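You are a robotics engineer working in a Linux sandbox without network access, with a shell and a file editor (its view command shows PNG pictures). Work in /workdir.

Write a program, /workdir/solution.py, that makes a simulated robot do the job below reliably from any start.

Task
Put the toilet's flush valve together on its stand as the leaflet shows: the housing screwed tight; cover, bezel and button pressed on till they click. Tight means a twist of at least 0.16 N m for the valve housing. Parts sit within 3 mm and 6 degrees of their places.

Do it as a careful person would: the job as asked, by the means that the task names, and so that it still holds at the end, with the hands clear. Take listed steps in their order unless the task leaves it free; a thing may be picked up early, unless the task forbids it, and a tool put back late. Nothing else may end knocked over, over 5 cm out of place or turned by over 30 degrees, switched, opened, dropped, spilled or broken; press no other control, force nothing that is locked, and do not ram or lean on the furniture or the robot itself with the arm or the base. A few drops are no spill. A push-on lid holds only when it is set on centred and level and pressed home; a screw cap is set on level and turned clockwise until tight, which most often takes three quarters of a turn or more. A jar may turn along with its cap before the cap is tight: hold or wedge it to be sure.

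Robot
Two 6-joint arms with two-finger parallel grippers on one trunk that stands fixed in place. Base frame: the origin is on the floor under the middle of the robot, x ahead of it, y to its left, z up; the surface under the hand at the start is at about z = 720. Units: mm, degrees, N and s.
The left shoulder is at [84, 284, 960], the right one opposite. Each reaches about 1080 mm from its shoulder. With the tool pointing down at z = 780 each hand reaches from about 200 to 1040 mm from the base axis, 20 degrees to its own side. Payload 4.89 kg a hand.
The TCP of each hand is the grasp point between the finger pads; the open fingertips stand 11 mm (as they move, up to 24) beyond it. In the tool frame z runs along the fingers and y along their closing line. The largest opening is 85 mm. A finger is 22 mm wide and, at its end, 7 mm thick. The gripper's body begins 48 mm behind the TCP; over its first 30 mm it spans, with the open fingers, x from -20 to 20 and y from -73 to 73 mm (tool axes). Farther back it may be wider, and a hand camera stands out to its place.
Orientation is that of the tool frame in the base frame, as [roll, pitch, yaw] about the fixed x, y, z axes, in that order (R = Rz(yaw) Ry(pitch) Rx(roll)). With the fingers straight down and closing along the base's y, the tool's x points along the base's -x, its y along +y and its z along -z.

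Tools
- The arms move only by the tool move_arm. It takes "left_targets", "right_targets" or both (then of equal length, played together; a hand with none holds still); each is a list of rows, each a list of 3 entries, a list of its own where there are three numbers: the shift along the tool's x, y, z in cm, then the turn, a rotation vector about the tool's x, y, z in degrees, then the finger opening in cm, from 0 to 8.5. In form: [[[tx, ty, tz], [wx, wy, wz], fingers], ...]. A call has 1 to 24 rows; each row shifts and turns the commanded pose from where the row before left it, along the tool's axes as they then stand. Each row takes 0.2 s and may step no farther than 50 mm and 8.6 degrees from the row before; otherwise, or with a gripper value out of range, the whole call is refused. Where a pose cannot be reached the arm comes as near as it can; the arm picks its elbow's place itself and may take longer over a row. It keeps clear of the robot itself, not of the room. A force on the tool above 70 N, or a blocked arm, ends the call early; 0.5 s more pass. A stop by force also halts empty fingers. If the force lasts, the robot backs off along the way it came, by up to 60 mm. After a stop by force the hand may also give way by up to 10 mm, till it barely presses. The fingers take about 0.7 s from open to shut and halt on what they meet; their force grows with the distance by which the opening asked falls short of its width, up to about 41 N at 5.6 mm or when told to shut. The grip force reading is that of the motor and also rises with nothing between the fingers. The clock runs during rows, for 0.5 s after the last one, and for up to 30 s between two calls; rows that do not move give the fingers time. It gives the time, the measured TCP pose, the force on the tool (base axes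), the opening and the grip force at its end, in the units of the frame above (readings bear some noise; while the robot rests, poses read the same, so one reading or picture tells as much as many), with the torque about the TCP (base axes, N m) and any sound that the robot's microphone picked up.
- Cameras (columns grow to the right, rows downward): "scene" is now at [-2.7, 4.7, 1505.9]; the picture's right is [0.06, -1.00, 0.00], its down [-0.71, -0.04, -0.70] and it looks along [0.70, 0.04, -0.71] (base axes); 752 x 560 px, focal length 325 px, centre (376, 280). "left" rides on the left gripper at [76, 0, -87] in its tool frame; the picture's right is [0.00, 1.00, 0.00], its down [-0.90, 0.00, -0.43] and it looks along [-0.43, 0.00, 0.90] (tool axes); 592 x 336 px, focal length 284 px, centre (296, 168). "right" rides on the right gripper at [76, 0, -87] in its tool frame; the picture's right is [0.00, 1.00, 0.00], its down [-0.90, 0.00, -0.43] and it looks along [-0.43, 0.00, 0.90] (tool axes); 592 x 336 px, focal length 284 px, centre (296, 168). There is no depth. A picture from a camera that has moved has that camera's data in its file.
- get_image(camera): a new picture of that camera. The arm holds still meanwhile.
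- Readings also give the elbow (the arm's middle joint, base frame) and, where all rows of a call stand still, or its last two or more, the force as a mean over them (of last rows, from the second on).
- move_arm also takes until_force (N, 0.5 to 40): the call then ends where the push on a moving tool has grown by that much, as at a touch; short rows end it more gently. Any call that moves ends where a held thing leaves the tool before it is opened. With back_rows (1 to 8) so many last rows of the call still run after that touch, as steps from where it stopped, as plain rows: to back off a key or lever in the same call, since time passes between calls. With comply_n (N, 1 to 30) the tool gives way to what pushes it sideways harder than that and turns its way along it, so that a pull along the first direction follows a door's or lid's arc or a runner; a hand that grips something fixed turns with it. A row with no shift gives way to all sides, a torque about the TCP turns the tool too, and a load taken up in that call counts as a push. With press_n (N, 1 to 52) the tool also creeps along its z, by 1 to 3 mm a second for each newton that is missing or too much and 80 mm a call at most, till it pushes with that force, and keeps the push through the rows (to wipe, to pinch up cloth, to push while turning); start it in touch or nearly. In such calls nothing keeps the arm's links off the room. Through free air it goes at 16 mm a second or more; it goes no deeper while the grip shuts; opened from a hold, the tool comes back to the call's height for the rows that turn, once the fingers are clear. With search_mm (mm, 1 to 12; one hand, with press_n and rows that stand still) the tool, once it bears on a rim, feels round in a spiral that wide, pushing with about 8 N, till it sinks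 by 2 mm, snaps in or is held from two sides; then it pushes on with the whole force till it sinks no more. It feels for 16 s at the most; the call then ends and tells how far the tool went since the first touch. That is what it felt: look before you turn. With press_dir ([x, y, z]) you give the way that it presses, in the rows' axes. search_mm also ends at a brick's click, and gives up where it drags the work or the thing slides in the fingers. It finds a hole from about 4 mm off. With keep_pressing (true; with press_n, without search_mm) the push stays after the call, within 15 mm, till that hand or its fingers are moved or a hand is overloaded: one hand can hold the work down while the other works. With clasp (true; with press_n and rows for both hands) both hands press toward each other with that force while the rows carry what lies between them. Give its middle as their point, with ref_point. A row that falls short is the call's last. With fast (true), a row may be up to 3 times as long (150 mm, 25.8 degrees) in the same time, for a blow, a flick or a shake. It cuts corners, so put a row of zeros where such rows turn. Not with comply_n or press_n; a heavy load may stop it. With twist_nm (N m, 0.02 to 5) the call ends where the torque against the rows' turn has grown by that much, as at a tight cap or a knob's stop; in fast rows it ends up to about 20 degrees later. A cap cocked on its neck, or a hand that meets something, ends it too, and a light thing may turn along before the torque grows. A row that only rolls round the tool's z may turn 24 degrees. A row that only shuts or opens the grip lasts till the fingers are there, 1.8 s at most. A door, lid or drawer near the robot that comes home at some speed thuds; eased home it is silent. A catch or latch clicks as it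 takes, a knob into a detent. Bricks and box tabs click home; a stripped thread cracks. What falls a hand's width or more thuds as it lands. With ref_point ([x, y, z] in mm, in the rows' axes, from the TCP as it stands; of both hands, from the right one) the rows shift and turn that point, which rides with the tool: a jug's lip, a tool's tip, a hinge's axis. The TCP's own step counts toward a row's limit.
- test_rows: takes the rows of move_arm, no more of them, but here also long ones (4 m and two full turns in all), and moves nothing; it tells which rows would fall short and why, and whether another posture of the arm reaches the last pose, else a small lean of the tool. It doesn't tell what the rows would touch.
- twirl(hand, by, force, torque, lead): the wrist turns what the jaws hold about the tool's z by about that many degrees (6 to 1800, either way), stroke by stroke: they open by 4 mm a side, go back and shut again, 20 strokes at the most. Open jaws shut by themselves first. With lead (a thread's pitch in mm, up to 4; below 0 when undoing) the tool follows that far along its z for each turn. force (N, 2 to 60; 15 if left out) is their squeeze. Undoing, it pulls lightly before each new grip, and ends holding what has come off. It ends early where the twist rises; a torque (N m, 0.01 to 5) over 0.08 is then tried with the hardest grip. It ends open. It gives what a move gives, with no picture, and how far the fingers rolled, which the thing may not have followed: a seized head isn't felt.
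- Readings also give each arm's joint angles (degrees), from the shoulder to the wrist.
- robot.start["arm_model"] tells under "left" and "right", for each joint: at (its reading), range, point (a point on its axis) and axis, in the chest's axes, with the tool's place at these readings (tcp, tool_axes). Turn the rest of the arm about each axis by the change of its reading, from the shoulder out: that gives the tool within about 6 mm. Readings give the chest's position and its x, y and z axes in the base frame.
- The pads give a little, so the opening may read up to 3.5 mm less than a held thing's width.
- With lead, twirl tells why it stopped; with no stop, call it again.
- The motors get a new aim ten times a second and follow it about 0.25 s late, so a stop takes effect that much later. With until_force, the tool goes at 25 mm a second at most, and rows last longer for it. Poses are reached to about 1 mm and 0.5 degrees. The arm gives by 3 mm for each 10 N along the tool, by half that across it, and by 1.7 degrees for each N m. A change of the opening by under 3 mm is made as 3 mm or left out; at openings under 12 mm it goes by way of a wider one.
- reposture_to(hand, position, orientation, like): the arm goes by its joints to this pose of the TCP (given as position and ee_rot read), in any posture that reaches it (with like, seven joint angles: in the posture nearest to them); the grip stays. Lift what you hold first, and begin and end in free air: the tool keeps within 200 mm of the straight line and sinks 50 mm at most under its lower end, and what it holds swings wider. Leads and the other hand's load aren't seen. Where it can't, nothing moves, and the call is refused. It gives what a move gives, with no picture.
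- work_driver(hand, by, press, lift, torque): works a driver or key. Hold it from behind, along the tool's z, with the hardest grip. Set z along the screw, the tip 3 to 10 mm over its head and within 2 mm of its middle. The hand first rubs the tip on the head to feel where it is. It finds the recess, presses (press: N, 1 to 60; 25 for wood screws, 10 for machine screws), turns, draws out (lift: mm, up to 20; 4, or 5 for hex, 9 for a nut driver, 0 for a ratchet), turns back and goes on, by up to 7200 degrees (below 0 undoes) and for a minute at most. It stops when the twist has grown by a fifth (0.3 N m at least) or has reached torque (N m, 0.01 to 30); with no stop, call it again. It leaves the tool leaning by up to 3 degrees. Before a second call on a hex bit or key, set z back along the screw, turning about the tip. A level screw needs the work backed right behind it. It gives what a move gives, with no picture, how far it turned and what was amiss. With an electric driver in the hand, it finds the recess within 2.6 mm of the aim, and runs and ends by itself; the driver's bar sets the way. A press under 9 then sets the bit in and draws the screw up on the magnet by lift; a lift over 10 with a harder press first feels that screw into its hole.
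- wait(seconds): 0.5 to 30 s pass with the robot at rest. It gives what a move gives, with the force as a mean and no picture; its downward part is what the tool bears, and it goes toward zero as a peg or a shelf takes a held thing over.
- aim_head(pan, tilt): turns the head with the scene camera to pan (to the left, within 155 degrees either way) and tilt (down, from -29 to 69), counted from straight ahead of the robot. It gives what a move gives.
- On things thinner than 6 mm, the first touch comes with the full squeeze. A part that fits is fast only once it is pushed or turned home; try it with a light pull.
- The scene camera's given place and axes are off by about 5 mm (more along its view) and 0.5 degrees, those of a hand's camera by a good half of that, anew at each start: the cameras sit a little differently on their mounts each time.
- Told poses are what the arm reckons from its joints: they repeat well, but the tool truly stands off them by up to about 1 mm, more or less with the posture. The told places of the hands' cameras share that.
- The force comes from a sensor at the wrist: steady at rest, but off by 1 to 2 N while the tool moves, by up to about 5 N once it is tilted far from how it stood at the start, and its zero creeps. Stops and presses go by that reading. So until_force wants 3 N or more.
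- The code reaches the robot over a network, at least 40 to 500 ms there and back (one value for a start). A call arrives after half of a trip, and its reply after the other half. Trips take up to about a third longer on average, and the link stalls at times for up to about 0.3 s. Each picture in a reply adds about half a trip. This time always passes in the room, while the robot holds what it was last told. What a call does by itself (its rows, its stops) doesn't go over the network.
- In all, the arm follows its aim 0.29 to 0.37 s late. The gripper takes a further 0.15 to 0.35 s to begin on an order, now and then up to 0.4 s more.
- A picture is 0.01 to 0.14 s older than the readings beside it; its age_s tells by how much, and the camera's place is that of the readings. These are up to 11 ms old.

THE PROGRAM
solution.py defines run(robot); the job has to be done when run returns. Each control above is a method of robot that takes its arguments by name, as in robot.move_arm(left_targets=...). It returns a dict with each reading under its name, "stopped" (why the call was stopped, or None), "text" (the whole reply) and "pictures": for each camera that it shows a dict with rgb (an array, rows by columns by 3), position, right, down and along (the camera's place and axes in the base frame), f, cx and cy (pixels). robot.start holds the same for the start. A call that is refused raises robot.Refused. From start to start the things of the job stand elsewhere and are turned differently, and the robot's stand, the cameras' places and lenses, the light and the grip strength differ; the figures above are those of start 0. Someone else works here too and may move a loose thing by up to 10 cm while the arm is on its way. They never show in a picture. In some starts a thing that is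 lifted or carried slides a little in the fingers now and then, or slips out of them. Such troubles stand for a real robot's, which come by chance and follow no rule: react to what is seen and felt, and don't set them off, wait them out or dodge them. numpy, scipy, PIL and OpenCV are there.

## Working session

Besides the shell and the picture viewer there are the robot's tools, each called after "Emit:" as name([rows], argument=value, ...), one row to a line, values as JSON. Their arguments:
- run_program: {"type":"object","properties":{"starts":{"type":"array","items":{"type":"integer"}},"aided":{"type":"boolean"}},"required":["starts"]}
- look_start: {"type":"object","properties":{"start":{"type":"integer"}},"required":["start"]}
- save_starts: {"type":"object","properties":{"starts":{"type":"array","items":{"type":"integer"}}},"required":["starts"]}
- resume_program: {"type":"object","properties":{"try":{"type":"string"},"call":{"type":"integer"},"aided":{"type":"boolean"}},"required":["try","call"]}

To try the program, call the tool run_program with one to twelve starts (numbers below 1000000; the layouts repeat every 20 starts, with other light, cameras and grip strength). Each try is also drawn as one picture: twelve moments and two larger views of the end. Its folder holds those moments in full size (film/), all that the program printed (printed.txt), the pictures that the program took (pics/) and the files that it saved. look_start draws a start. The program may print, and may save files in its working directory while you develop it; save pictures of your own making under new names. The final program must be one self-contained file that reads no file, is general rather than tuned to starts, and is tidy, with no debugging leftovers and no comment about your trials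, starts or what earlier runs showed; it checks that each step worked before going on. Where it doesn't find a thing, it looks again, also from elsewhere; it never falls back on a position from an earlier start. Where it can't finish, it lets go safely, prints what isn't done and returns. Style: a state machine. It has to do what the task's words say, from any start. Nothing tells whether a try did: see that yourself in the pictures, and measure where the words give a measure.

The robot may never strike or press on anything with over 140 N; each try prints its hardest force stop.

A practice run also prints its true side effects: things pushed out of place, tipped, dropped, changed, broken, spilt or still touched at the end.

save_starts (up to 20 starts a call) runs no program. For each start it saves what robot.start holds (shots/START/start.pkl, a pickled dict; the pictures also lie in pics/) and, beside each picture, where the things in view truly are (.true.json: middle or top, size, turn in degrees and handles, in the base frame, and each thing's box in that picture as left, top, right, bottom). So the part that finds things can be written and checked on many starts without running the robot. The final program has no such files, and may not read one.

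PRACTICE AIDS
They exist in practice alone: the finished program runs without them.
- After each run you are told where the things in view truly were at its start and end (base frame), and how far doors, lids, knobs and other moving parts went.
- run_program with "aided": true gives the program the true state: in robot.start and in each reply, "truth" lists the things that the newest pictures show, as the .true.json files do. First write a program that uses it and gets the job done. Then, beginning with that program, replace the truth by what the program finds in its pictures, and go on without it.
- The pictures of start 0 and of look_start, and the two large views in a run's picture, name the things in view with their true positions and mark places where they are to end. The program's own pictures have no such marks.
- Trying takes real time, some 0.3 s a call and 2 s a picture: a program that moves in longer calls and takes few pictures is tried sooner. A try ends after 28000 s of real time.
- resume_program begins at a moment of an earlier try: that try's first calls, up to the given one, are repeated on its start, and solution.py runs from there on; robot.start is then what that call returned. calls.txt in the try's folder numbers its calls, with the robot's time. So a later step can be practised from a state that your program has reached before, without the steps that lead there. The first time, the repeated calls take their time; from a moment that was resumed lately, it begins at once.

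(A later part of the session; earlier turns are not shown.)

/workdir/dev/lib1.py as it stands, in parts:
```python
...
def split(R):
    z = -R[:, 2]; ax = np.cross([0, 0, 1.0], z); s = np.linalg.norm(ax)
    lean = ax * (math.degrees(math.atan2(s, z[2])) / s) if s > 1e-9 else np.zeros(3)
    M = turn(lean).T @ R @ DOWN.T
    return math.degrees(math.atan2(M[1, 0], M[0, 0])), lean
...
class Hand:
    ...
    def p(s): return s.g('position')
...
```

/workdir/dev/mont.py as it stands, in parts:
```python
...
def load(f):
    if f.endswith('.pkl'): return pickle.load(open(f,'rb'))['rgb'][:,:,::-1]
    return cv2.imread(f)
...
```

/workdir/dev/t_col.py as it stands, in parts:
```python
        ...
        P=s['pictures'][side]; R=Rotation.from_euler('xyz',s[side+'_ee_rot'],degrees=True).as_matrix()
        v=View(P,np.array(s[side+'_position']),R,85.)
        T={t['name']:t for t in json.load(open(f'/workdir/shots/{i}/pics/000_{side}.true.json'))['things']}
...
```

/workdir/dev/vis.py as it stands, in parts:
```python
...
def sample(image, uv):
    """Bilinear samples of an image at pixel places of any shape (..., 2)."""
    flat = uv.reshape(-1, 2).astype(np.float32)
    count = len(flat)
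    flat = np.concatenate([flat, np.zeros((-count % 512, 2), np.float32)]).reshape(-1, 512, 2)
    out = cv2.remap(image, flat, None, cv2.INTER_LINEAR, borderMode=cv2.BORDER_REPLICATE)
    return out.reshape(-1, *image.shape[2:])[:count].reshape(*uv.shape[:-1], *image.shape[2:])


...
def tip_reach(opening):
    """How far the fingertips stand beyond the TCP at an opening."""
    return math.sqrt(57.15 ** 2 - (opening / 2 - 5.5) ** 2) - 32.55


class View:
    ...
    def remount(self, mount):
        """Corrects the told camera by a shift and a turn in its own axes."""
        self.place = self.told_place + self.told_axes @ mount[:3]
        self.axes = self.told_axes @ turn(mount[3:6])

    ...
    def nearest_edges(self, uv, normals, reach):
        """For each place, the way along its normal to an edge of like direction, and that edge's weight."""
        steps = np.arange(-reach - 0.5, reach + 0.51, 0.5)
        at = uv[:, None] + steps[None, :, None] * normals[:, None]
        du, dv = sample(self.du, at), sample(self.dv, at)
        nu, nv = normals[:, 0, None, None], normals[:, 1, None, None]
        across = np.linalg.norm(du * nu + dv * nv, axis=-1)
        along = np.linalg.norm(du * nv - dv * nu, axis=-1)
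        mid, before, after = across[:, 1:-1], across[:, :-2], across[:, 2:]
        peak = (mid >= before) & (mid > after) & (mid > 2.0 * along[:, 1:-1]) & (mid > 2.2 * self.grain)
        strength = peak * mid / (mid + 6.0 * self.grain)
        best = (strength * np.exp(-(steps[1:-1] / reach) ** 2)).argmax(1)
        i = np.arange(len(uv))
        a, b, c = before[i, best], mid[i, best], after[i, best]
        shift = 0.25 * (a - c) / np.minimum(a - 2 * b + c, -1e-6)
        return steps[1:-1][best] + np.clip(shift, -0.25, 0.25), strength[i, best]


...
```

```bash
mkdir -p /workdir/src && cd /workdir && cat > src/a_geo.py <<'EOF'
"""Puts the toilet's flush valve together on its stand.

The hand cameras find the stand and the parts by matching their known outlines with the edges in a
picture. A state machine then takes the parts in the leaflet's order: seek, grip, carry, insert,
screw or press home, check. Lengths are in mm, angles in degrees, forces in N, twists in N m.
"""
import math
from collections import Counter
from dataclasses import dataclass
from enum import Enum, auto

import cv2
import numpy as np
from scipy.spatial.transform import Rotation

TABLE = 720.0
BOARD = TABLE + 9.0
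UP = np.array([0.0, 0.0, 1.0])
FINGERS_DOWN = np.diag([-1.0, 1.0, -1.0])


# ---------------------------------------------------------------------------------------- geometry

def turn(vector):
    """Rotation matrix of a rotation vector."""
    return Rotation.from_rotvec(np.asarray(vector, float), degrees=True).as_matrix()


def turn_of(R):
    """Rotation vector of a rotation matrix."""
    return Rotation.from_matrix(R).as_rotvec(degrees=True)


def lean_to(axis):
    """The shortest rotation vector that takes the vertical to an axis."""
    side = np.cross(UP, axis)
    size = np.linalg.norm(side)
    return side / max(size, 1e-9) * math.degrees(math.atan2(size, axis[2]))


def attitude(yaw, lean=(0, 0, 0)):
    """The tool's axes with the fingers down, turned by a yaw and then leant over."""
    return turn(lean) @ turn(yaw * UP) @ FINGERS_DOWN


def yaw_and_lean(R):
    """The inverse of attitude."""
    lean = lean_to(-R[:, 2])
    flat = turn(lean).T @ R @ FINGERS_DOWN
    return math.degrees(math.atan2(flat[1, 0], flat[0, 0])), lean


def gap(a, b):
    """Distance of two places, seen from above."""
    return math.hypot(a[0] - b[0], a[1] - b[1])


def at_height(place, z):
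    return np.array([place[0], place[1], z], float)


def slab(start, ray, low, high):
    """Where along rays a coordinate enters and leaves a range."""
    ray = np.where(np.abs(ray) < 1e-9, 1e-9, ray)
    a, b = (low - start) / ray, (high - start) / ray
    return np.minimum(a, b), np.maximum(a, b)


class Pose:
    """A place and an orientation."""

    def __init__(self, place, R=None):
        self.place = np.array(place, float)
        self.R = np.eye(3) if R is None else R

    def __matmul__(self, other):
        return Pose(self.outer(other.place), self.R @ other.R)

    def inverse(self):
        return Pose(-self.place @ self.R, self.R.T)

    def outer(self, points):
        return points @ self.R.T + self.place

    def inner(self, points):
        return (points - self.place) @ self.R

    def shifted(self, shift):
        return Pose(self.place + shift, self.R)

    def turned(self, vector, pivot):
        R = turn(vector)
        return Pose(pivot + R @ (self.place - pivot), R @ self.R)

    @property
    def axis(self):
        return self.R[:, 2]

    @property
    def tilt(self):
        return math.degrees(math.acos(np.clip(self.R[2, 2], -1, 1)))

    @property
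    def yaw(self):
        return yaw_and_lean(self.R @ FINGERS_DOWN)[0]


def circle(radius, z, count):
    """Points and tangents round the z axis."""
    a = np.linspace(0, 2 * np.pi, count, endpoint=False) + 0.05
    return np.c_[radius * np.cos(a), radius * np.sin(a), np.full(count, z)], np.c_[-np.sin(a), np.cos(a), 0 * a]


class Shape:
    """A body round the z axis, with its foot at z = 0, as a camera sees it.

    tubes and nuts are its round and six-sided pieces (inner and outer radius, bottom, top); circles and
    hexagons are its sharp edges (radius, height); faces are circles on its plain faces, for the colour."""

    FLATS = np.array([[0.0, 1.0, 0.0], [0.866, 0.5, 0.0], [0.866, -0.5, 0.0]])

    def __init__(self, tint, tubes, circles, faces, nuts=(), hexagons=()):
        self.tint, self.tubes, self.nuts = tint, tubes, nuts
        self.radius = max(piece[1] for piece in [*tubes, *nuts])
        self.height = max(piece[3] for piece in [*tubes, *nuts])
        self.middle = UP * self.height / 2
        lines = [circle(r, z, int(np.clip(3 * r, 30, 120))) for r, z in circles]
        along = np.linspace(-0.5, 0.5, 12)
        for flat, z in hexagons:
            for side in range(6):
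                R = turn(60 * side * UP)
                lines.append((np.c_[along * flat, np.full(12, flat), np.full(12, z)] @ R.T, np.tile(R[:, 0], (12, 1))))
        self.lines = lines
        self.skin = np.vstack([circle(r, z, 12)[0] for r, z in faces])

    def hides(self, points, eye):
        """Which of the points the body hides from an eye; all in the body's frame."""
        ray = eye - points
        points = points + ray / np.linalg.norm(ray, axis=1, keepdims=True)
        hidden = np.zeros(len(points), bool)
        a = (ray[:, :2] ** 2).sum(1) + 1e-9
        nearest = -(points[:, :2] * ray[:, :2]).sum(1) / a
        miss = ((points[:, :2] + nearest[:, None] * ray[:, :2]) ** 2).sum(1)
        for k, (inner, outer, bottom, top) in enumerate([*self.tubes, *self.nuts]):
            is_round = k < len(self.tubes)
            if is_round:
                half = np.sqrt(np.maximum((outer - 0.3) ** 2 - miss, 0) / a)
                spans = [(nearest - half, nearest + half)]
            else:
                spans = [slab(points @ n, ray @ n, 0.3 - outer, outer - 0.3) for n in self.FLATS]
            spans.append(slab(points[:, 2], ray[:, 2], bottom + 0.2, top - 0.2))
            enter = np.maximum(np.max([span[0] for span in spans], 0), 0)
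            leave = np.minimum(np.min([span[1] for span in spans], 0), 1)
            ends = points + np.stack([enter, leave])[..., None] * ray
            off_axis = np.hypot(ends[..., 0], ends[..., 1]) if is_round else np.abs(ends @ self.FLATS.T).max(-1)
            hidden |= (enter < leave) & ((off_axis.max(0) > inner + 0.3) | (inner == 0))
        return hidden

    def edges(self, eye):
        """Points and tangents of the edges and silhouettes that an eye sees; all in the body's frame."""
        lines = list(self.lines)
        reach, bearing = math.hypot(eye[0], eye[1]), math.atan2(eye[1], eye[0])
        for _, r, bottom, top in self.tubes:
            if top - bottom > 9 and r + 3 < reach:
                z = np.arange(bottom + 1.5, top - 1.0, 2.5)
                for a in (bearing - math.acos(r / reach), bearing + math.acos(r / reach)):
                    lines.append((np.c_[0 * z + r * math.cos(a), 0 * z + r * math.sin(a), z], np.tile(UP, (len(z), 1))))
        points, tangents = np.vstack([line[0] for line in lines]), np.vstack([line[1] for line in lines])
        seen = ~self.hides(points, eye)
        return points[seen], tangents[seen]

    def span(self, pose):
        """The lowest and the highest z of the body at a pose."""
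        rise, slope = pose.axis[2], math.hypot(*pose.axis[:2])
        heights = [z * rise + sign * piece[1] * slope
                   for piece in [*self.tubes, *self.nuts] for z in piece[2:] for sign in (-1, 1)]
        return pose.place[2] + min(heights), pose.place[2] + max(heights)


EOF
cat > src/b_parts.py <<'EOF'
# --------------------------------------------------------------------------------------- the valve

# Colours as ranges of log red/green, log blue/green and log brightness, all against the mat's.
TINTS = {
    "slate": ((-0.17, 0.22, -1.2), (0.17, 0.48, 1.0)),
    "grey": ((0.10, -0.04, -1.2), (0.36, 0.27, 2.0)),
    "white": ((0.10, -0.04, -0.3), (0.36, 0.22, 2.0)),
    "blue": ((-2.0, 0.40, -2.0), (0.15, 2.0, 2.0)),
    "green": ((-2.0, -2.0, -2.0), (0.10, -0.18, 2.0)),
    "red": ((0.65, -2.0, -2.0), (3.0, 0.5, 2.0)),
}

STAND = Shape("slate", tubes=[(0, 70, 0, 13.5)], circles=[(69.7, 13.5), (70, 0)], faces=[(50, 14), (62, 14)],
              nuts=[(28.9, 36, 13, 22.5), (30.4, 36, 22.5, 24)],
              hexagons=[(36, 24), (30.4, 24), (28.9, 22.5), (36, 14), (28.9, 14)])


@dataclass(frozen=True)
class Part:
    name: str
    shape: Shape
    home: float             # height of its foot in the finished valve
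    touch: float            # height of its foot where lowering it ends
    width: float            # what the jaws close on
    tip: float              # height of the fingertips over its foot
    stored: float = BOARD   # height of its foot where it is laid out
    off_centre: float = 0   # a soft ring is taken by its wall
    finish: str = ""        # "screw" or "click"
    press: tuple = ()       # opening of the fingers that press it home, and the height where they bear


SEAT = Part("valve seat", Shape(
    "grey", tubes=[(0, 23, 14, 27), (0, 29, 27, 30), (12, 25, 30, 41), (12, 23.6, 41, 42.4), (12, 14.2, 42, 46.2)],
    circles=[(12, 46.2), (14, 46.2), (23.6, 42.4), (25, 40.8), (29, 29.8)], faces=[(19, 42.4), (20, 0), (25, 36)],
    nuts=[(0, 28, 0, 14)], hexagons=[(28, 0), (28, 14)]),
    home=TABLE + 14, touch=TABLE + 14, width=58, tip=16)
SEAL = Part("rubber seal", Shape(
    "red", tubes=[(15.7, 22.8, 0, 5)], circles=[(22.7, 4.9), (15.8, 4.7), (22.8, 0.2), (15.7, 0.2)],
    faces=[(19.2, 5), (19.2, 0)]),
    home=TABLE + 56.6, touch=TABLE + 58.8, width=12, tip=1.2, stored=TABLE + 17, off_centre=17)
PISTON = Part("valve piston", Shape(
    "white", tubes=[(0, 11, 2, 16), (0, 22, 16, 18.8), (0, 11, 18.8, 100), (0, 8, 100, 109.5), (0, 6.2, 109, 111.2)],
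    circles=[(22.1, 18.7), (22, 16), (11, 19.2), (11, 100), (8, 109.4), (6.2, 111.2), (8, 0)],
    faces=[(17, 18.8), (17, 16), (11, 45), (11, 80), (3, 111.2)]),
    home=TABLE + 45.6, touch=TABLE + 45.8, width=22, tip=66, stored=TABLE + 12)
HOUSING = Part("valve housing", Shape(
    "white", tubes=[(26, 29, 0, 42), (11.6, 29, 42, 44.2), (23, 29, 44, 52), (23, 26, 52, 58.2)],
    circles=[(23, 58.1), (25.6, 58.1), (29, 51.8), (11.6, 44.3), (23.1, 44.2), (29.1, 0.3), (26, 0)],
    faces=[(17, 44.2), (24.3, 58.2), (29, 38), (29, 6)]),
    home=TABLE + 44, touch=TABLE + 50, width=58, tip=44, finish="screw")
FLOAT = Part("valve float", Shape(
    "blue", tubes=[(11.6, 22, 0, 28.6), (13.2, 21.8, 28, 30)],
    circles=[(21.7, 30), (13.2, 30.1), (11.6, 28.6), (22, 0.2), (11.6, 0)], faces=[(17.5, 30), (17, 0), (22, 15)]),
    home=TABLE + 88, touch=TABLE + 88, width=44, tip=18)
COVER = Part("valve cover", Shape(
    "grey", tubes=[(27, 30, 0, 27.2), (11.6, 30, 27, 30)],
    circles=[(29.8, 29.8), (11.6, 30.1), (30, 0.3), (27, 0)], faces=[(17, 30), (25, 30), (30, 15)]),
    home=TABLE + 96, touch=TABLE + 97.5, width=60, tip=11, finish="click", press=(34, 30))
RING = Part("spacer ring", Shape(
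    "green", tubes=[(11.5, 18.7, 0, 11), (12.4, 18.5, 10.5, 12)],
    circles=[(18.4, 11.9), (12.4, 12.1), (11.4, 11), (18.8, 0.3), (11.5, 0.3)], faces=[(15.4, 12), (15.2, 0), (18.7, 6)]),
    home=TABLE + 126, touch=TABLE + 126, width=38, tip=2.5)
BEZEL = Part("button bezel", Shape(
    "grey", tubes=[(8, 14, 0, 12), (0, 26, 12, 16.5), (20.4, 26, 16, 24.8), (21.8, 25.8, 24, 26)],
    circles=[(25.7, 25.8), (21.8, 26), (20.4, 24.8), (26, 12.3), (14, 0), (8, 0)], faces=[(8, 16.5), (23.7, 26)]),
    home=TABLE + 146, touch=TABLE + 147.2, width=52, tip=8, finish="click", press=(0, 16))
BUTTON = Part("flush button", Shape(
    "grey", tubes=[(0, 20, 0, 17.8), (0, 19, 17, 19)],
    circles=[(19.5, 18.5), (10, 19.1), (8.5, 19), (20, 0.3)], faces=[(4, 19), (14.5, 19)]),
    home=TABLE + 162, touch=TABLE + 163.2, width=40, tip=11, finish="click", press=(0, 19))

LEAFLET = (SEAT, SEAL, PISTON, HOUSING, FLOAT, COVER, RING, BEZEL, BUTTON)


EOF
cat > src/c_vis.py <<'EOF'
# ------------------------------------------------------------------------------------------ vision

def sample(image, uv):
    """Bilinear samples of an image at pixel places of any shape (..., 2)."""
    flat = uv.reshape(-1, 2).astype(np.float32)
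    count = len(flat)
    flat = np.concatenate([flat, np.zeros((512 - count % 512, 2), np.float32)]).reshape(-1, 512, 2)
    out = cv2.remap(image, flat, None, cv2.INTER_LINEAR, borderMode=cv2.BORDER_CONSTANT)
    return out.reshape(-1, *image.shape[2:])[:count].reshape(*uv.shape[:-1], *image.shape[2:])


def tip_reach(opening):
    """How far the fingertips stand beyond the TCP at an opening."""
    return math.sqrt(57.15 ** 2 - (opening / 2 - 5.5) ** 2) - 32.55


class View:
    """A picture of a hand's camera, with its colours and edges and the place of the fingers in it."""

    def __init__(self, picture, tool, opening, mount):
        self.told = Pose(picture["position"], np.c_[picture["right"], picture["down"], picture["along"]])
        self.f = picture["f"]
        self.middle = np.array([picture["cx"], picture["cy"]]) - 0.5
        self.tool, self.opening = tool, opening
        self.remount(mount)
        rgb = picture["rgb"].astype(np.float32)
        self.size = np.array(rgb.shape[1::-1])

        colour = cv2.GaussianBlur(rgb, (0, 0), 1.0) + 4.0
        greenish = colour[(colour[..., 1] > colour[..., 0]) & (colour[..., 1] > 1.05 * colour[..., 2])]
        level = np.log(colour / np.median(greenish if len(greenish) else colour.reshape(-1, 3), 0))
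        shade = np.dstack([level[..., 0] - level[..., 1], level[..., 2] - level[..., 1], level.mean(2)])
        self.tints = {name: ((shade > low) & (shade < high)).all(2).astype(np.float32)
                      for name, (low, high) in TINTS.items()}

        tone = cv2.GaussianBlur(np.sqrt(rgb * (100.0 / max(np.median(rgb), 20.0)) + 12.0), (0, 0), 0.8)
        self.du = cv2.Sobel(tone, cv2.CV_32F, 1, 0, scale=1 / 8)
        self.dv = cv2.Sobel(tone, cv2.CV_32F, 0, 1, scale=1 / 8)
        uu, vv, uv = (self.du ** 2).sum(2), (self.dv ** 2).sum(2), (self.du * self.dv).sum(2)
        self.grain = max(float(np.sqrt(np.quantile(uu + vv, 0.3))), 0.02)
        lines = np.dstack([uu - vv, 2 * uv]) / (uu + vv + (4.0 * self.grain) ** 2)[..., None]
        self.lines = cv2.GaussianBlur(lines, (0, 0), 1.0)

    def remount(self, mount):
        """Corrects the told camera by a shift and a turn in its own axes."""
        self.camera = self.told @ Pose(mount[:3], turn(mount[3:]))
        self.eye = self.camera.place

    def project(self, points):
        q = self.camera.inner(points)
        return self.middle + self.f * q[..., :2] / np.maximum(q[..., 2:], 1.0)

    def normals(self, points, tangents):
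        d = self.project(points + 0.3 * tangents) - self.project(points)
        d /= np.linalg.norm(d, axis=-1, keepdims=True) + 1e-9
        return np.stack([-d[..., 1], d[..., 0]], -1)

    def shows(self, points, screens=()):
        """Which points lie within the picture, behind neither the fingers nor the screens (shape, pose)."""
        uv = self.project(points)
        free = ((uv > 3) & (uv < self.size - 4)).all(-1)
        eye = self.tool.inner(self.eye)
        ray = self.tool.inner(points) - eye
        half, tip = self.opening / 2, tip_reach(self.opening)
        for box in (((-12.5, half - 1, tip - 39), (12.5, half + 16, tip + 1.5)),
                    ((-19, half + 1, -75), (19, half + 40, tip - 36))):
            for side in (1, -1):
                enter, leave = slab(eye, ray, *np.multiply(box, [1, side, 1]))
                free &= enter.max(-1) >= np.minimum(leave.min(-1), 1.0)
        for shape, pose in screens:
            free &= ~shape.hides(pose.inner(points), pose.inner(self.eye))
        return free

    def outline(self, shape, pose, screens=()):
        """The edges of a shape that the picture shows, in the shape's frame, and their share of all."""
        points, tangents = shape.edges(pose.inner(self.eye))
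        free = self.shows(pose.outer(points), screens)
        return points[free], tangents[free], free.mean()

    def nearest_edges(self, uv, normals, reach):
        """For each place, the way along its normal to an edge of like direction, and that edge's weight."""
        steps = np.arange(-reach - 0.5, reach + 0.51, 0.5)
        at = uv[:, None] + steps[None, :, None] * normals[:, None]
        du, dv = sample(self.du, at), sample(self.dv, at)
        nu, nv = normals[:, 0, None, None], normals[:, 1, None, None]
        across = np.linalg.norm(du * nu + dv * nv, axis=-1)
        along = np.linalg.norm(du * nv - dv * nu, axis=-1)
        mid, before, after = across[:, 1:-1], across[:, :-2], across[:, 2:]
        peak = (mid >= before) & (mid > after) & (mid > 2.0 * along[:, 1:-1]) & (mid > 2.2 * self.grain)
        strength = peak * mid / (mid + 6.0 * self.grain)
        best = (strength * np.exp(-(steps[1:-1] / reach) ** 2)).argmax(1)
        i = np.arange(len(uv))
        a, b, c = before[i, best], mid[i, best], after[i, best]
        shift = 0.25 * (a - c) / np.minimum(a - 2 * b + c, -1e-6)
        return steps[1:-1][best] + np.clip(shift, -0.25, 0.25), strength[i, best]

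    def merit(self, shape, pose, screens=()):
        """How well edges and colour bear out that the shape stands at a pose, from 0 to 1."""
        points, tangents, share = self.outline(shape, pose, screens)
        skin = pose.outer(shape.skin[~shape.hides(shape.skin, pose.inner(self.eye))])
        skin = skin[self.shows(skin, screens)]
        if len(points) < 30:
            return 0.0
        points = pose.outer(points)
        way, weight = self.nearest_edges(self.project(points), self.normals(points, tangents @ pose.R.T), 1.5)
        colour = sample(self.tints[shape.tint], self.project(skin)).mean() if len(skin) else 1.0
        return np.mean((weight > 0) & (np.abs(way) < 1.1)) * min(1.0, colour / 0.5) * min(1.0, share / 0.35)

    def scores(self, shape, R, places):
        """A quick, tolerant merit for many neighbouring places of a shape, all with one orientation."""
        centre = Pose(places.mean(0), R)
        eye = centre.inner(self.eye)
        skin = shape.skin[~shape.hides(shape.skin, eye)] @ R.T
        colour = np.ones(len(places))
        if len(skin):
            colour = sample(self.tints[shape.tint], self.project(places[:, None] + skin)).mean(1)
        scores = np.zeros(len(places))
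        likely = colour > 0.3
        if likely.any():
            points, tangents = (part[::3] @ R.T for part in shape.edges(eye))
            nu, nv = self.normals(centre.place + points, tangents).T
            lines = sample(self.lines, self.project(places[likely, None] + points))
            agreement = (lines[..., 0] * (nu ** 2 - nv ** 2) + lines[..., 1] * 2 * nu * nv).mean(1)
            scores[likely] = agreement * np.minimum(1.0, colour[likely] / 0.5)
        return scores


def settle(outlines, spread, reaches=(4, 3, 2, 1.5, 1.5)):
    """Fits small unknowns, of about the given spread, so that outlines fall on the pictures' edges.

    outlines(x) gives a list of (view, points, tangents) in the base frame."""
    spread = np.array(spread, float)
    x = np.zeros(len(spread))
    for reach in reaches:
        targets = []
        for view, points, tangents in outlines(x):
            uv, normals = view.project(points), view.normals(points, tangents)
            way, weight = view.nearest_edges(uv, normals, reach)
            targets.append((uv + way[:, None] * normals, normals, weight))
        weight = np.concatenate([target[2] for target in targets])

        def misses(y):
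            return np.concatenate([((view.project(points) - goal) * normals).sum(1)
                                   for (view, points, _), (goal, normals, _) in zip(outlines(y), targets)])

        miss = misses(x)
        slope = np.stack([(misses(x + 0.01 * e) - miss) / 0.01 for e in np.eye(len(x))], 1)
        step = np.zeros(len(x))
        for _ in range(4):
            w = weight / (1 + ((miss + slope @ step) / (0.3 * reach)) ** 2)
            step = -np.linalg.solve(slope.T @ (slope * w[:, None]) + np.diag(spread ** -2.0),
                                    slope.T @ (w * miss) + x / spread ** 2)
        x = x + step
    return x


# Spreads for fit: shifts along the tool's axes, then turns about them.
ON_A_LEVEL = (4, 4, 0.01, 0.01, 0.01, 4)
UPRIGHT = (4, 4, 2, 0.01, 0.01, 4)
ANYHOW = (4, 4, 2, 2, 2, 4)


def fit(view, shape, pose, spread, screens=()):
    """Refines a pose of a shape. Gives the pose and its merit."""
    points, tangents, _ = view.outline(shape, pose, screens)
    pivot, axes = pose.outer(shape.middle), view.tool.R

    def moved(x):
        return pose.turned(axes @ x[3:], pivot).shifted(axes @ x[:3])

    def outlines(x):
        trial = moved(x)
        return [(view, trial.outer(points), tangents @ trial.R.T)]

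    found = moved(settle(outlines, spread))
    return found, view.merit(shape, found, screens)


def scan(view, shape, guesses, reach, spread, screens=(), count=3):
    """Slides each guessed pose over its level, up to reach either way, and refines the best places.

    Gives (pose, merit) pairs, the best first."""
    peaks = []
    for guess in guesses:
        step = 1.7 * (view.eye[2] - guess.place[2] - shape.height / 2) / view.f
        line = np.arange(-math.ceil(reach / step), math.ceil(reach / step) + 1) * step
        places = guess.place + np.stack(np.meshgrid(line, line, [0.0]), -1).reshape(-1, 3)
        middles = places + guess.R @ shape.middle
        places = places[view.shows(middles)]
        tiles = np.round((places - guess.place) / 50) @ [1, 1000, 0]
        for tile in np.unique(tiles):
            near = places[tiles == tile]
            scores = view.scores(shape, guess.R, near)
            if scores.max() > 0.1:
                peaks.append((scores.max(), Pose(near[scores.argmax()], guess.R)))
    peaks.sort(key=lambda peak: -peak[0])
    found = [fit(view, shape, pose, spread, screens) for _, pose in peaks[:count]]
    return sorted(found, key=lambda pair: -pair[1])


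def yawed(shape, place):
    """Upright poses of a shape at a place, in all the yaws that look different."""
    return [Pose(place, turn(yaw * UP)) for yaw in (range(-30, 30, 10) if shape.nuts else [0])]


EOF
cat > dev/t_det.py <<'EOF'
import sys,pickle,glob,json,time
for f in 'a_geo b_parts c_vis'.split(): exec(open(f'/workdir/src/{f}.py').read())
np.set_printoptions(precision=2,suppress=True,linewidth=200)
SH={p.name:(p.shape,p.stored) for p in LEAFLET}; SH['valve stand']=(STAND,720)
res={}
t0=time.time()
for i in range(20):
    s=pickle.load(open(f'/workdir/shots/{i}/start.pkl','rb'))
    TT={}
    for side in('left','right','scene'): TT.update({t['name']:t for t in json.load(open(f'/workdir/shots/{i}/pics/000_{side}.true.json'))['things']})
    for side in('left','right'):
        P=s['pictures'][side]; R=Rotation.from_euler('xyz',s[side+'_ee_rot'],degrees=True).as_matrix()
        v=View(P,Pose(s[side+'_position'],R),85.,np.zeros(6))
        for n,(sh,z) in SH.items():
            F=scan(v,sh,yawed(sh,at_height(v.tool.place+[60,0,0],z)),380,UPRIGHT,count=5)
            c=TT[n]['centre'] if n in TT else [0,0]
            vis=v.outline(sh,Pose(at_height(c,z)))[2]
            tr=[m for p,m in F if gap(p.place,c)<14]; fa=[(m,p.place) for p,m in F if gap(p.place,c)>=14]
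            if vis>.8: res.setdefault(n,[]).append(max(tr+[0]))
            if vis>.8 and max(tr+[0])<.55: print('weak',i,side,n,tr,vis)
            res.setdefault('false '+n,[]).append(max([f[0] for f in fa]+[0]))
            if fa and fa[0][0]>.5: print('false',i,side,n,round(fa[0][0],2),fa[0][1]-np.r_[TT['valve stand']['centre'][:2],0],[k for k in SH if k in TT and gap(TT[k]['centre'],fa[0][1])<25],np.round(tr,2))
print(time.time()-t0)
for k in sorted(res): print('%-22s'%k,len(res[k]),np.quantile(res[k],[0,.1,.5,.9,1]))
EOF
python3 dev/t_det.py
```

```text
false 0 left valve cover 0.6 [ 93.46 169.33 729.81] ['valve seat'] []
false 0 left flush button 0.53 [279.17 173.4  728.48] [] []
weak 0 right valve float [] 0.9128205128205128
false 0 right valve cover 0.52 [ 125.27 -286.24  729.64] ['valve housing'] [0.88]
false 0 right button bezel 0.65 [ 130.63 -283.88  729.87] [] [0.72]
false 0 right flush button 0.55 [ 102.11 -158.2   729.48] ['valve piston'] [0.78]
false 1 left button bezel 0.51 [102.21 155.6  728.98] ['valve seat'] []
weak 1 right valve seat [] 1.0
weak 1 right rubber seal [] 1.0
false 1 right rubber seal 0.53 [-11.59 155.01 737.87] ['rubber seal'] []
false 1 right valve cover 0.52 [ 118.95 -290.14  728.81] ['valve housing'] [0.94]
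false 1 right button bezel 0.55 [ 133.91 -291.97  728.5 ] [] [0.57 0.46]
false 1 right flush button 0.62 [ -23.38 -158.96  729.35] ['button bezel'] [0.75]
false 2 left valve cover 0.54 [ 91.94 169.96 729.71] ['valve seat'] []
false 2 left flush button 0.55 [112.6  169.47 728.68] ['valve seat'] []
weak 2 right valve seat [] 1.0
false 2 right valve seat 0.59 [ -36.19 -157.5   728.11] ['button bezel'] []
weak 2 right rubber seal [np.float64(0.45977011494252873)] 1.0
false 2 right valve cover 0.69 [ 118.3  -284.89  730.71] ['valve housing'] [0.95]
false 2 right button bezel 0.56 [ 125.07 -289.43  730.14] ['valve housing'] [0.79 0.56 0.54]
false 2 right flush button 0.57 [ -29.47 -153.18  728.66] ['button bezel'] [0.91]
false 3 left valve cover 0.51 [ 92.73 169.75 729.66] ['valve seat'] []
false 3 left button bezel 0.5 [ 98.11 170.05 729.01] ['valve seat'] []
false 3 left flush button 0.51 [115.7  161.59 729.26] [] []
false 3 right valve seat 0.53 [ 124.71 -286.35  732.03] ['valve housing'] []
false 3 right valve cover 0.53 [ 133.72 -292.68  727.75] [] [0.89 0.89]
false 3 right flush button 0.55 [ 104.16 -159.25  729.18] ['valve piston'] [0.79]
false 4 left valve cover 0.65 [ 92.1  169.85 728.7 ] ['valve seat'] []
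false 4 left flush button 0.51 [109.25 164.71 729.7 ] ['valve seat'] []
false 4 right valve seat 0.56 [ -31.89 -157.8   731.05] ['button bezel'] []
false 4 right valve cover 0.55 [ 121.96 -291.18  728.31] ['valve housing'] [0.92]
false 4 right flush button 0.56 [ 259.46 -121.9   728.89] [] [0.86 0.83]
false 5 left valve cover 0.53 [ 88.84 174.04 728.03] ['valve seat'] []
weak 5 left flush button [] 1.0
false 5 left flush button 0.53 [ 100.72 -156.97  728.82] ['valve piston'] []
false 5 right valve seat 0.54 [ 117.05 -288.75  728.4 ] ['valve housing'] []
false 5 right valve cover 0.63 [ 134.54 -292.62  727.36] [] [0.94]
false 5 right button bezel 0.61 [ 133.77 -292.88  729.84] [] [0.74]
false 5 right flush button 0.57 [  95.23 -160.72  729.11] ['valve piston'] [0.87 0.86]
false 6 left button bezel 0.55 [ 101.06 -151.56  728.83] ['valve piston'] []
false 6 left flush button 0.63 [ 104.43 -158.17  728.71] ['valve piston'] []
false 6 right valve seat 0.6 [ 111.65 -281.13  728.8 ] ['valve housing'] []
false 6 right valve cover 0.71 [ 110.79 -282.73  730.5 ] ['valve housing'] [0.99 0.98]
false 6 right button bezel 0.66 [ 124.63 -278.68  729.2 ] ['valve housing'] [0.74 0.74 0.47]
false 6 right flush button 0.52 [ 100.38 -159.69  729.09] ['valve piston'] [0.83]
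false 7 left valve cover 0.57 [ 93.32 169.27 729.73] ['valve seat'] []
weak 7 right valve seat [] 1.0
false 7 right valve seat 0.56 [ -31.78 -160.51  729.08] ['button bezel'] []
weak 7 right rubber seal [] 1.0
false 7 right valve cover 0.58 [ 116.08 -284.05  729.04] ['valve housing'] [0.95 0.95 0.95]
false 7 right button bezel 0.63 [ 124.86 -281.24  730.03] ['valve housing'] [0.75]
false 7 right flush button 0.57 [  98.89 -159.46  729.14] ['valve piston'] [0.87]
false 8 left valve cover 0.54 [ 95.93 172.07 729.01] ['valve seat'] []
false 8 right valve seat 0.65 [ 111.31 -289.2   730.61] ['valve housing'] []
false 8 right valve cover 0.71 [ 111.78 -289.87  729.62] ['valve housing'] [0.99]
false 8 right button bezel 0.51 [ 120.99 -285.67  729.04] ['valve housing'] [0.77]
false 8 right flush button 0.52 [ 118.69 -297.22  728.82] ['valve housing'] [0.83]
false 9 left button bezel 0.52 [120.4  170.45 728.83] ['valve seat'] []
false 9 left flush button 0.55 [137.61 165.79 729.14] [] []
weak 9 right valve seat [] 0.8323863636363636
false 9 right valve seat 0.55 [ -13.62 -160.33  730.19] ['button bezel'] []
false 9 right valve cover 0.62 [ 151.43 -283.81  728.89] [] [0.94]
false 9 right button bezel 0.55 [ 155.   -279.4   729.87] [] [0.81 0.81]
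false 9 right flush button 0.57 [  -2.2  -156.21  729.48] ['button bezel'] [0.88 0.87]
false 10 left button bezel 0.51 [ 98.19 171.13 729.08] ['valve seat'] [0.74]
false 10 left flush button 0.58 [115.6  169.04 728.93] [] []
false 10 right valve seat 0.56 [ 107.2  -281.92  728.04] ['valve housing'] []
false 10 right valve cover 0.64 [ 108.74 -282.95  729.16] ['valve housing'] [0.99 0.99]
false 10 right button bezel 0.54 [ 117.55 -284.91  729.53] ['valve housing'] [0.73 0.72 0.71 0.7 ]
false 10 right flush button 0.5 [ -27.21 -152.29  729.03] ['button bezel'] [0.9]
false 11 left valve cover 0.59 [ 89.16 166.44 728.16] ['valve seat'] []
false 11 left button bezel 0.54 [352.29 168.18 729.29] [] []
false 11 left flush button 0.59 [366.38 170.93 729.25] [] []
false 11 right valve cover 0.52 [ 135.53 -285.18  728.5 ] [] [0.95 0.95]
false 12 left valve cover 0.61 [112.11 174.92 728.29] ['valve seat'] []
false 12 left button bezel 0.54 [112.67 170.15 728.45] ['valve seat'] []
false 12 left flush button 0.6 [386.21 204.76 729.19] [] []
false 12 right valve seat 0.56 [ -24.89 -160.17  729.81] ['button bezel'] []
false 12 right valve cover 0.55 [ 123.12 -285.44  729.23] ['valve housing'] [0.96 0.95]
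false 12 right button bezel 0.56 [ 130.47 -289.55  730.08] [] [0.76 0.56]
false 12 right flush button 0.54 [ -21.19 -154.7   729.12] ['button bezel'] [0.87]
false 13 left valve cover 0.5 [119.66 166.77 728.26] ['valve seat'] []
false 13 left button bezel 0.5 [112.6  170.14 729.93] ['valve seat'] [0.77]
false 13 left flush button 0.51 [130.56 168.26 729.15] [] []
weak 13 right flush button [np.float64(0.43902439024390244)] 1.0
false 14 left flush button 0.51 [ 98.1  169.04 729.14] ['valve seat'] []
false 14 right valve seat 0.55 [ 116.4  -286.19  729.32] ['valve housing'] []
false 14 right valve cover 0.59 [ 123.82 -286.77  729.75] ['valve housing'] [0.86]
false 14 right button bezel 0.66 [ 130.61 -285.24  729.83] [] [0.66]
false 14 right flush button 0.55 [  96.4  -158.42  728.92] ['valve piston'] [0.8 0.8]
false 15 left valve cover 0.51 [ 90.28 171.39 728.38] ['valve seat'] []
false 15 right valve seat 0.54 [ 110.95 -284.7   726.51] ['valve housing'] []
false 15 right valve cover 0.65 [ 111.1  -285.46  728.73] ['valve housing'] [0.99]
false 15 right button bezel 0.62 [ 122.29 -284.93  729.95] ['valve housing'] [0.62 0.51]
false 16 left valve cover 0.52 [ 91.29 170.09 727.81] ['valve seat'] []
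false 16 left button bezel 0.53 [102.24 156.9  728.49] ['valve seat'] []
weak 16 right valve seat [] 1.0
false 16 right valve seat 0.52 [ -30.47 -156.14  729.61] ['button bezel'] []
weak 16 right rubber seal [] 1.0
false 16 right valve piston 0.59 [238.21 -51.53 731.11] [] [0.89 0.88 0.88]
false 16 right valve cover 0.61 [ 126.01 -283.66  730.91] ['valve housing'] [0.96]
false 16 right button bezel 0.58 [ 132.19 -281.38  730.22] [] [0.73 0.72]
false 16 right flush button 0.54 [ -19.51 -154.47  728.73] ['button bezel'] [0.88]
false 17 left valve cover 0.5 [107.59 166.62 729.6 ] ['valve seat'] []
weak 17 left flush button [] 0.9146341463414634
false 17 left flush button 0.52 [302.45 167.02 728.79] [] []
false 17 right valve cover 0.55 [ 138.58 -282.36  730.15] ['valve housing'] [0.92]
false 18 left valve cover 0.55 [ 81.59 177.1  729.4 ] ['valve seat'] []
false 18 right valve cover 0.53 [ 137.69 -299.35  729.42] [] [0.93 0.92]
false 18 right flush button 0.51 [ 107.57 -163.47  728.67] ['valve piston'] [0.71]
false 19 left valve cover 0.58 [ 87.95 171.25 729.31] ['valve seat'] []
false 19 left button bezel 0.54 [383.57 137.18 729.15] [] []
weak 19 right valve seat [] 1.0
false 19 right valve seat 0.52 [ -27.11 -162.71  727.96] ['button bezel'] []
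weak 19 right rubber seal [] 1.0
false 19 right valve cover 0.57 [ 121.06 -291.53  728.68] ['valve housing'] [0.94]
false 19 right button bezel 0.57 [ 129.57 -289.15  730.04] [] [0.72 0.57]
false 19 right flush button 0.61 [ -24.23 -162.62  728.93] ['button bezel'] [0.9]
214.87826299667358
button bezel           23 [0.57 0.6  0.72 0.78 0.81]
false button bezel     40 [0.39 0.44 0.51 0.62 0.66]
false flush button     40 [0.39 0.45 0.53 0.59 0.63]
false rubber seal      40 [0.   0.   0.27 0.39 0.53]
false spacer ring      40 [0.   0.   0.   0.   0.17]
false valve cover      40 [0.43 0.48 0.55 0.65 0.71]
false valve float      40 [0.   0.   0.   0.02 0.26]
false valve housing    40 [0.28 0.31 0.4  0.47 0.49]
false valve piston     40 [0.19 0.3  0.38 0.42 0.59]
false valve seat       40 [0.   0.   0.   0.56 0.65]
false valve stand      40 [0.   0.   0.   0.   0.35]
flush button           22 [0.   0.47 0.82 0.9  0.91]
rubber seal            29 [0.   0.   0.88 0.93 0.96]
spacer ring            20 [0.85 0.89 0.94 0.97 0.98]
valve cover            19 [0.86 0.87 0.94 0.99 0.99]
valve float            21 [0.   0.78 0.86 0.91 0.92]
valve housing          20 [0.6  0.65 0.79 0.85 0.86]
valve piston           14 [0.69 0.77 0.85 0.87 0.89]
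valve seat             27 [0.   0.   0.72 0.79 0.8 ]
valve stand            32 [0.79 0.82 0.87 0.92 0.94]
```

```bash
cd /workdir && ls && ls src dev runs && cat src/a_geo.py
```

```text
dev
pics
runs
shots
solution.py
src
start0
dev:
e1.py
e10.py
e11.py
e2.py
e3.py
e4.py
e4lib.py
e5.py
e6.py
e7.py
e8.py
e9.py
lib0.py
lib1.py
meas.py
mont.py
shapes.py
t_cal.py
t_col.py
t_det.py
t_rz.py
vis.py

runs:
002_start1
003_start6
004_start6
005_start0
006_start0
007_start0
008_start0
009_start0
010_start0
011_start2
012_start0
013_start0
014_start0
015_start0
016_start0
016_start5
017_start0

src:
a_geo.py
b_parts.py
c_vis.py
"""Puts the toilet's flush valve together on its stand.

The hand cameras find the stand and the parts by matching their known outlines with the edges in a
picture. A state machine then takes the parts in the leaflet's order: seek, grip, carry, insert,
screw or press home, check. Lengths are in mm, angles in degrees, forces in N, twists in N m.
"""
import math
from collections import Counter
from dataclasses import dataclass
from enum import Enum, auto

import cv2
import numpy as np
from scipy.spatial.transform import Rotation

TABLE = 720.0
BOARD = TABLE + 9.0
UP = np.array([0.0, 0.0, 1.0])
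FINGERS_DOWN = np.diag([-1.0, 1.0, -1.0])


# ---------------------------------------------------------------------------------------- geometry

def turn(vector):
    """Rotation matrix of a rotation vector."""
    return Rotation.from_rotvec(np.asarray(vector, float), degrees=True).as_matrix()


def turn_of(R):
    """Rotation vector of a rotation matrix."""
    return Rotation.from_matrix(R).as_rotvec(degrees=True)


def lean_to(axis):
    """The shortest rotation vector that takes the vertical to an axis."""
    side = np.cross(UP, axis)
    size = np.linalg.norm(side)
    return side / max(size, 1e-9) * math.degrees(math.atan2(size, axis[2]))


def attitude(yaw, lean=(0, 0, 0)):
    """The tool's axes with the fingers down, turned by a yaw and then leant over."""
    return turn(lean) @ turn(yaw * UP) @ FINGERS_DOWN


def yaw_and_lean(R):
    """The inverse of attitude."""
    lean = lean_to(-R[:, 2])
    flat = turn(lean).T @ R @ FINGERS_DOWN
    return math.degrees(math.atan2(flat[1, 0], flat[0, 0])), lean


def gap(a, b):
    """Distance of two places, seen from above."""
    return math.hypot(a[0] - b[0], a[1] - b[1])


def at_height(place, z):
    return np.array([place[0], place[1], z], float)


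def slab(start, ray, low, high):
    """Where along rays a coordinate enters and leaves a range."""
    ray = np.where(np.abs(ray) < 1e-9, 1e-9, ray)
    a, b = (low - start) / ray, (high - start) / ray
    return np.minimum(a, b), np.maximum(a, b)


class Pose:
    """A place and an orientation."""

    def __init__(self, place, R=None):
        self.place = np.array(place, float)
        self.R = np.eye(3) if R is None else R

    def __matmul__(self, other):
        return Pose(self.outer(other.place), self.R @ other.R)

    def inverse(self):
        return Pose(-self.place @ self.R, self.R.T)

    def outer(self, points):
        return points @ self.R.T + self.place

    def inner(self, points):
        return (points - self.place) @ self.R

    def shifted(self, shift):
        return Pose(self.place + shift, self.R)

    def turned(self, vector, pivot):
        R = turn(vector)
        return Pose(pivot + R @ (self.place - pivot), R @ self.R)

    @property
    def axis(self):
        return self.R[:, 2]

    @property
    def tilt(self):
        return math.degrees(math.acos(np.clip(self.R[2, 2], -1, 1)))

    @property
    def yaw(self):
        return yaw_and_lean(self.R @ FINGERS_DOWN)[0]


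def circle(radius, z, count):
    """Points and tangents round the z axis."""
    a = np.linspace(0, 2 * np.pi, count, endpoint=False) + 0.05
    return np.c_[radius * np.cos(a), radius * np.sin(a), np.full(count, z)], np.c_[-np.sin(a), np.cos(a), 0 * a]


class Shape:
    """A body round the z axis, with its foot at z = 0, as a camera sees it.

    tubes and nuts are its round and six-sided pieces (inner and outer radius, bottom, top); circles and
    hexagons are its sharp edges (radius, height); faces are circles on its plain faces, for the colour."""

    FLATS = np.array([[0.0, 1.0, 0.0], [0.866, 0.5, 0.0], [0.866, -0.5, 0.0]])

    def __init__(self, tint, tubes, circles, faces, nuts=(), hexagons=()):
        self.tint, self.tubes, self.nuts = tint, tubes, nuts
        self.radius = max(piece[1] for piece in [*tubes, *nuts])
        self.height = max(piece[3] for piece in [*tubes, *nuts])
        self.middle = UP * self.height / 2
        lines = [circle(r, z, int(np.clip(3 * r, 30, 120))) for r, z in circles]
        along = np.linspace(-0.5, 0.5, 12)
        for flat, z in hexagons:
            for side in range(6):
                R = turn(60 * side * UP)
                lines.append((np.c_[along * flat, np.full(12, flat), np.full(12, z)] @ R.T, np.tile(R[:, 0], (12, 1))))
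        self.lines = lines
        self.skin = np.vstack([circle(r, z, 12)[0] for r, z in faces])

    def hides(self, points, eye):
        """Which of the points the body hides from an eye; all in the body's frame."""
        ray = eye - points
        points = points + ray / np.linalg.norm(ray, axis=1, keepdims=True)
        hidden = np.zeros(len(points), bool)
        a = (ray[:, :2] ** 2).sum(1) + 1e-9
        nearest = -(points[:, :2] * ray[:, :2]).sum(1) / a
        miss = ((points[:, :2] + nearest[:, None] * ray[:, :2]) ** 2).sum(1)
        for k, (inner, outer, bottom, top) in enumerate([*self.tubes, *self.nuts]):
            is_round = k < len(self.tubes)
            if is_round:
                half = np.sqrt(np.maximum((outer - 0.3) ** 2 - miss, 0) / a)
                spans = [(nearest - half, nearest + half)]
            else:
                spans = [slab(points @ n, ray @ n, 0.3 - outer, outer - 0.3) for n in self.FLATS]
            spans.append(slab(points[:, 2], ray[:, 2], bottom + 0.2, top - 0.2))
            enter = np.maximum(np.max([span[0] for span in spans], 0), 0)
            leave = np.minimum(np.min([span[1] for span in spans], 0), 1)
            ends = points + np.stack([enter, leave])[..., None] * ray
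            off_axis = np.hypot(ends[..., 0], ends[..., 1]) if is_round else np.abs(ends @ self.FLATS.T).max(-1)
            hidden |= (enter < leave) & ((off_axis.max(0) > inner + 0.3) | (inner == 0))
        return hidden

    def edges(self, eye):
        """Points and tangents of the edges and silhouettes that an eye sees; all in the body's frame."""
        lines = list(self.lines)
        reach, bearing = math.hypot(eye[0], eye[1]), math.atan2(eye[1], eye[0])
        for _, r, bottom, top in self.tubes:
            if top - bottom > 9 and r + 3 < reach:
                z = np.arange(bottom + 1.5, top - 1.0, 2.5)
                for a in (bearing - math.acos(r / reach), bearing + math.acos(r / reach)):
                    lines.append((np.c_[0 * z + r * math.cos(a), 0 * z + r * math.sin(a), z], np.tile(UP, (len(z), 1))))
        points, tangents = np.vstack([line[0] for line in lines]), np.vstack([line[1] for line in lines])
        seen = ~self.hides(points, eye)
        return points[seen], tangents[seen]

    def span(self, pose):
        """The lowest and the highest z of the body at a pose."""
        rise, slope = pose.axis[2], math.hypot(*pose.axis[:2])
        heights = [z * rise + sign * piece[1] * slope
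                   for piece in [*self.tubes, *self.nuts] for z in piece[2:] for sign in (-1, 1)]
        return pose.place[2] + min(heights), pose.place[2] + max(heights)
```

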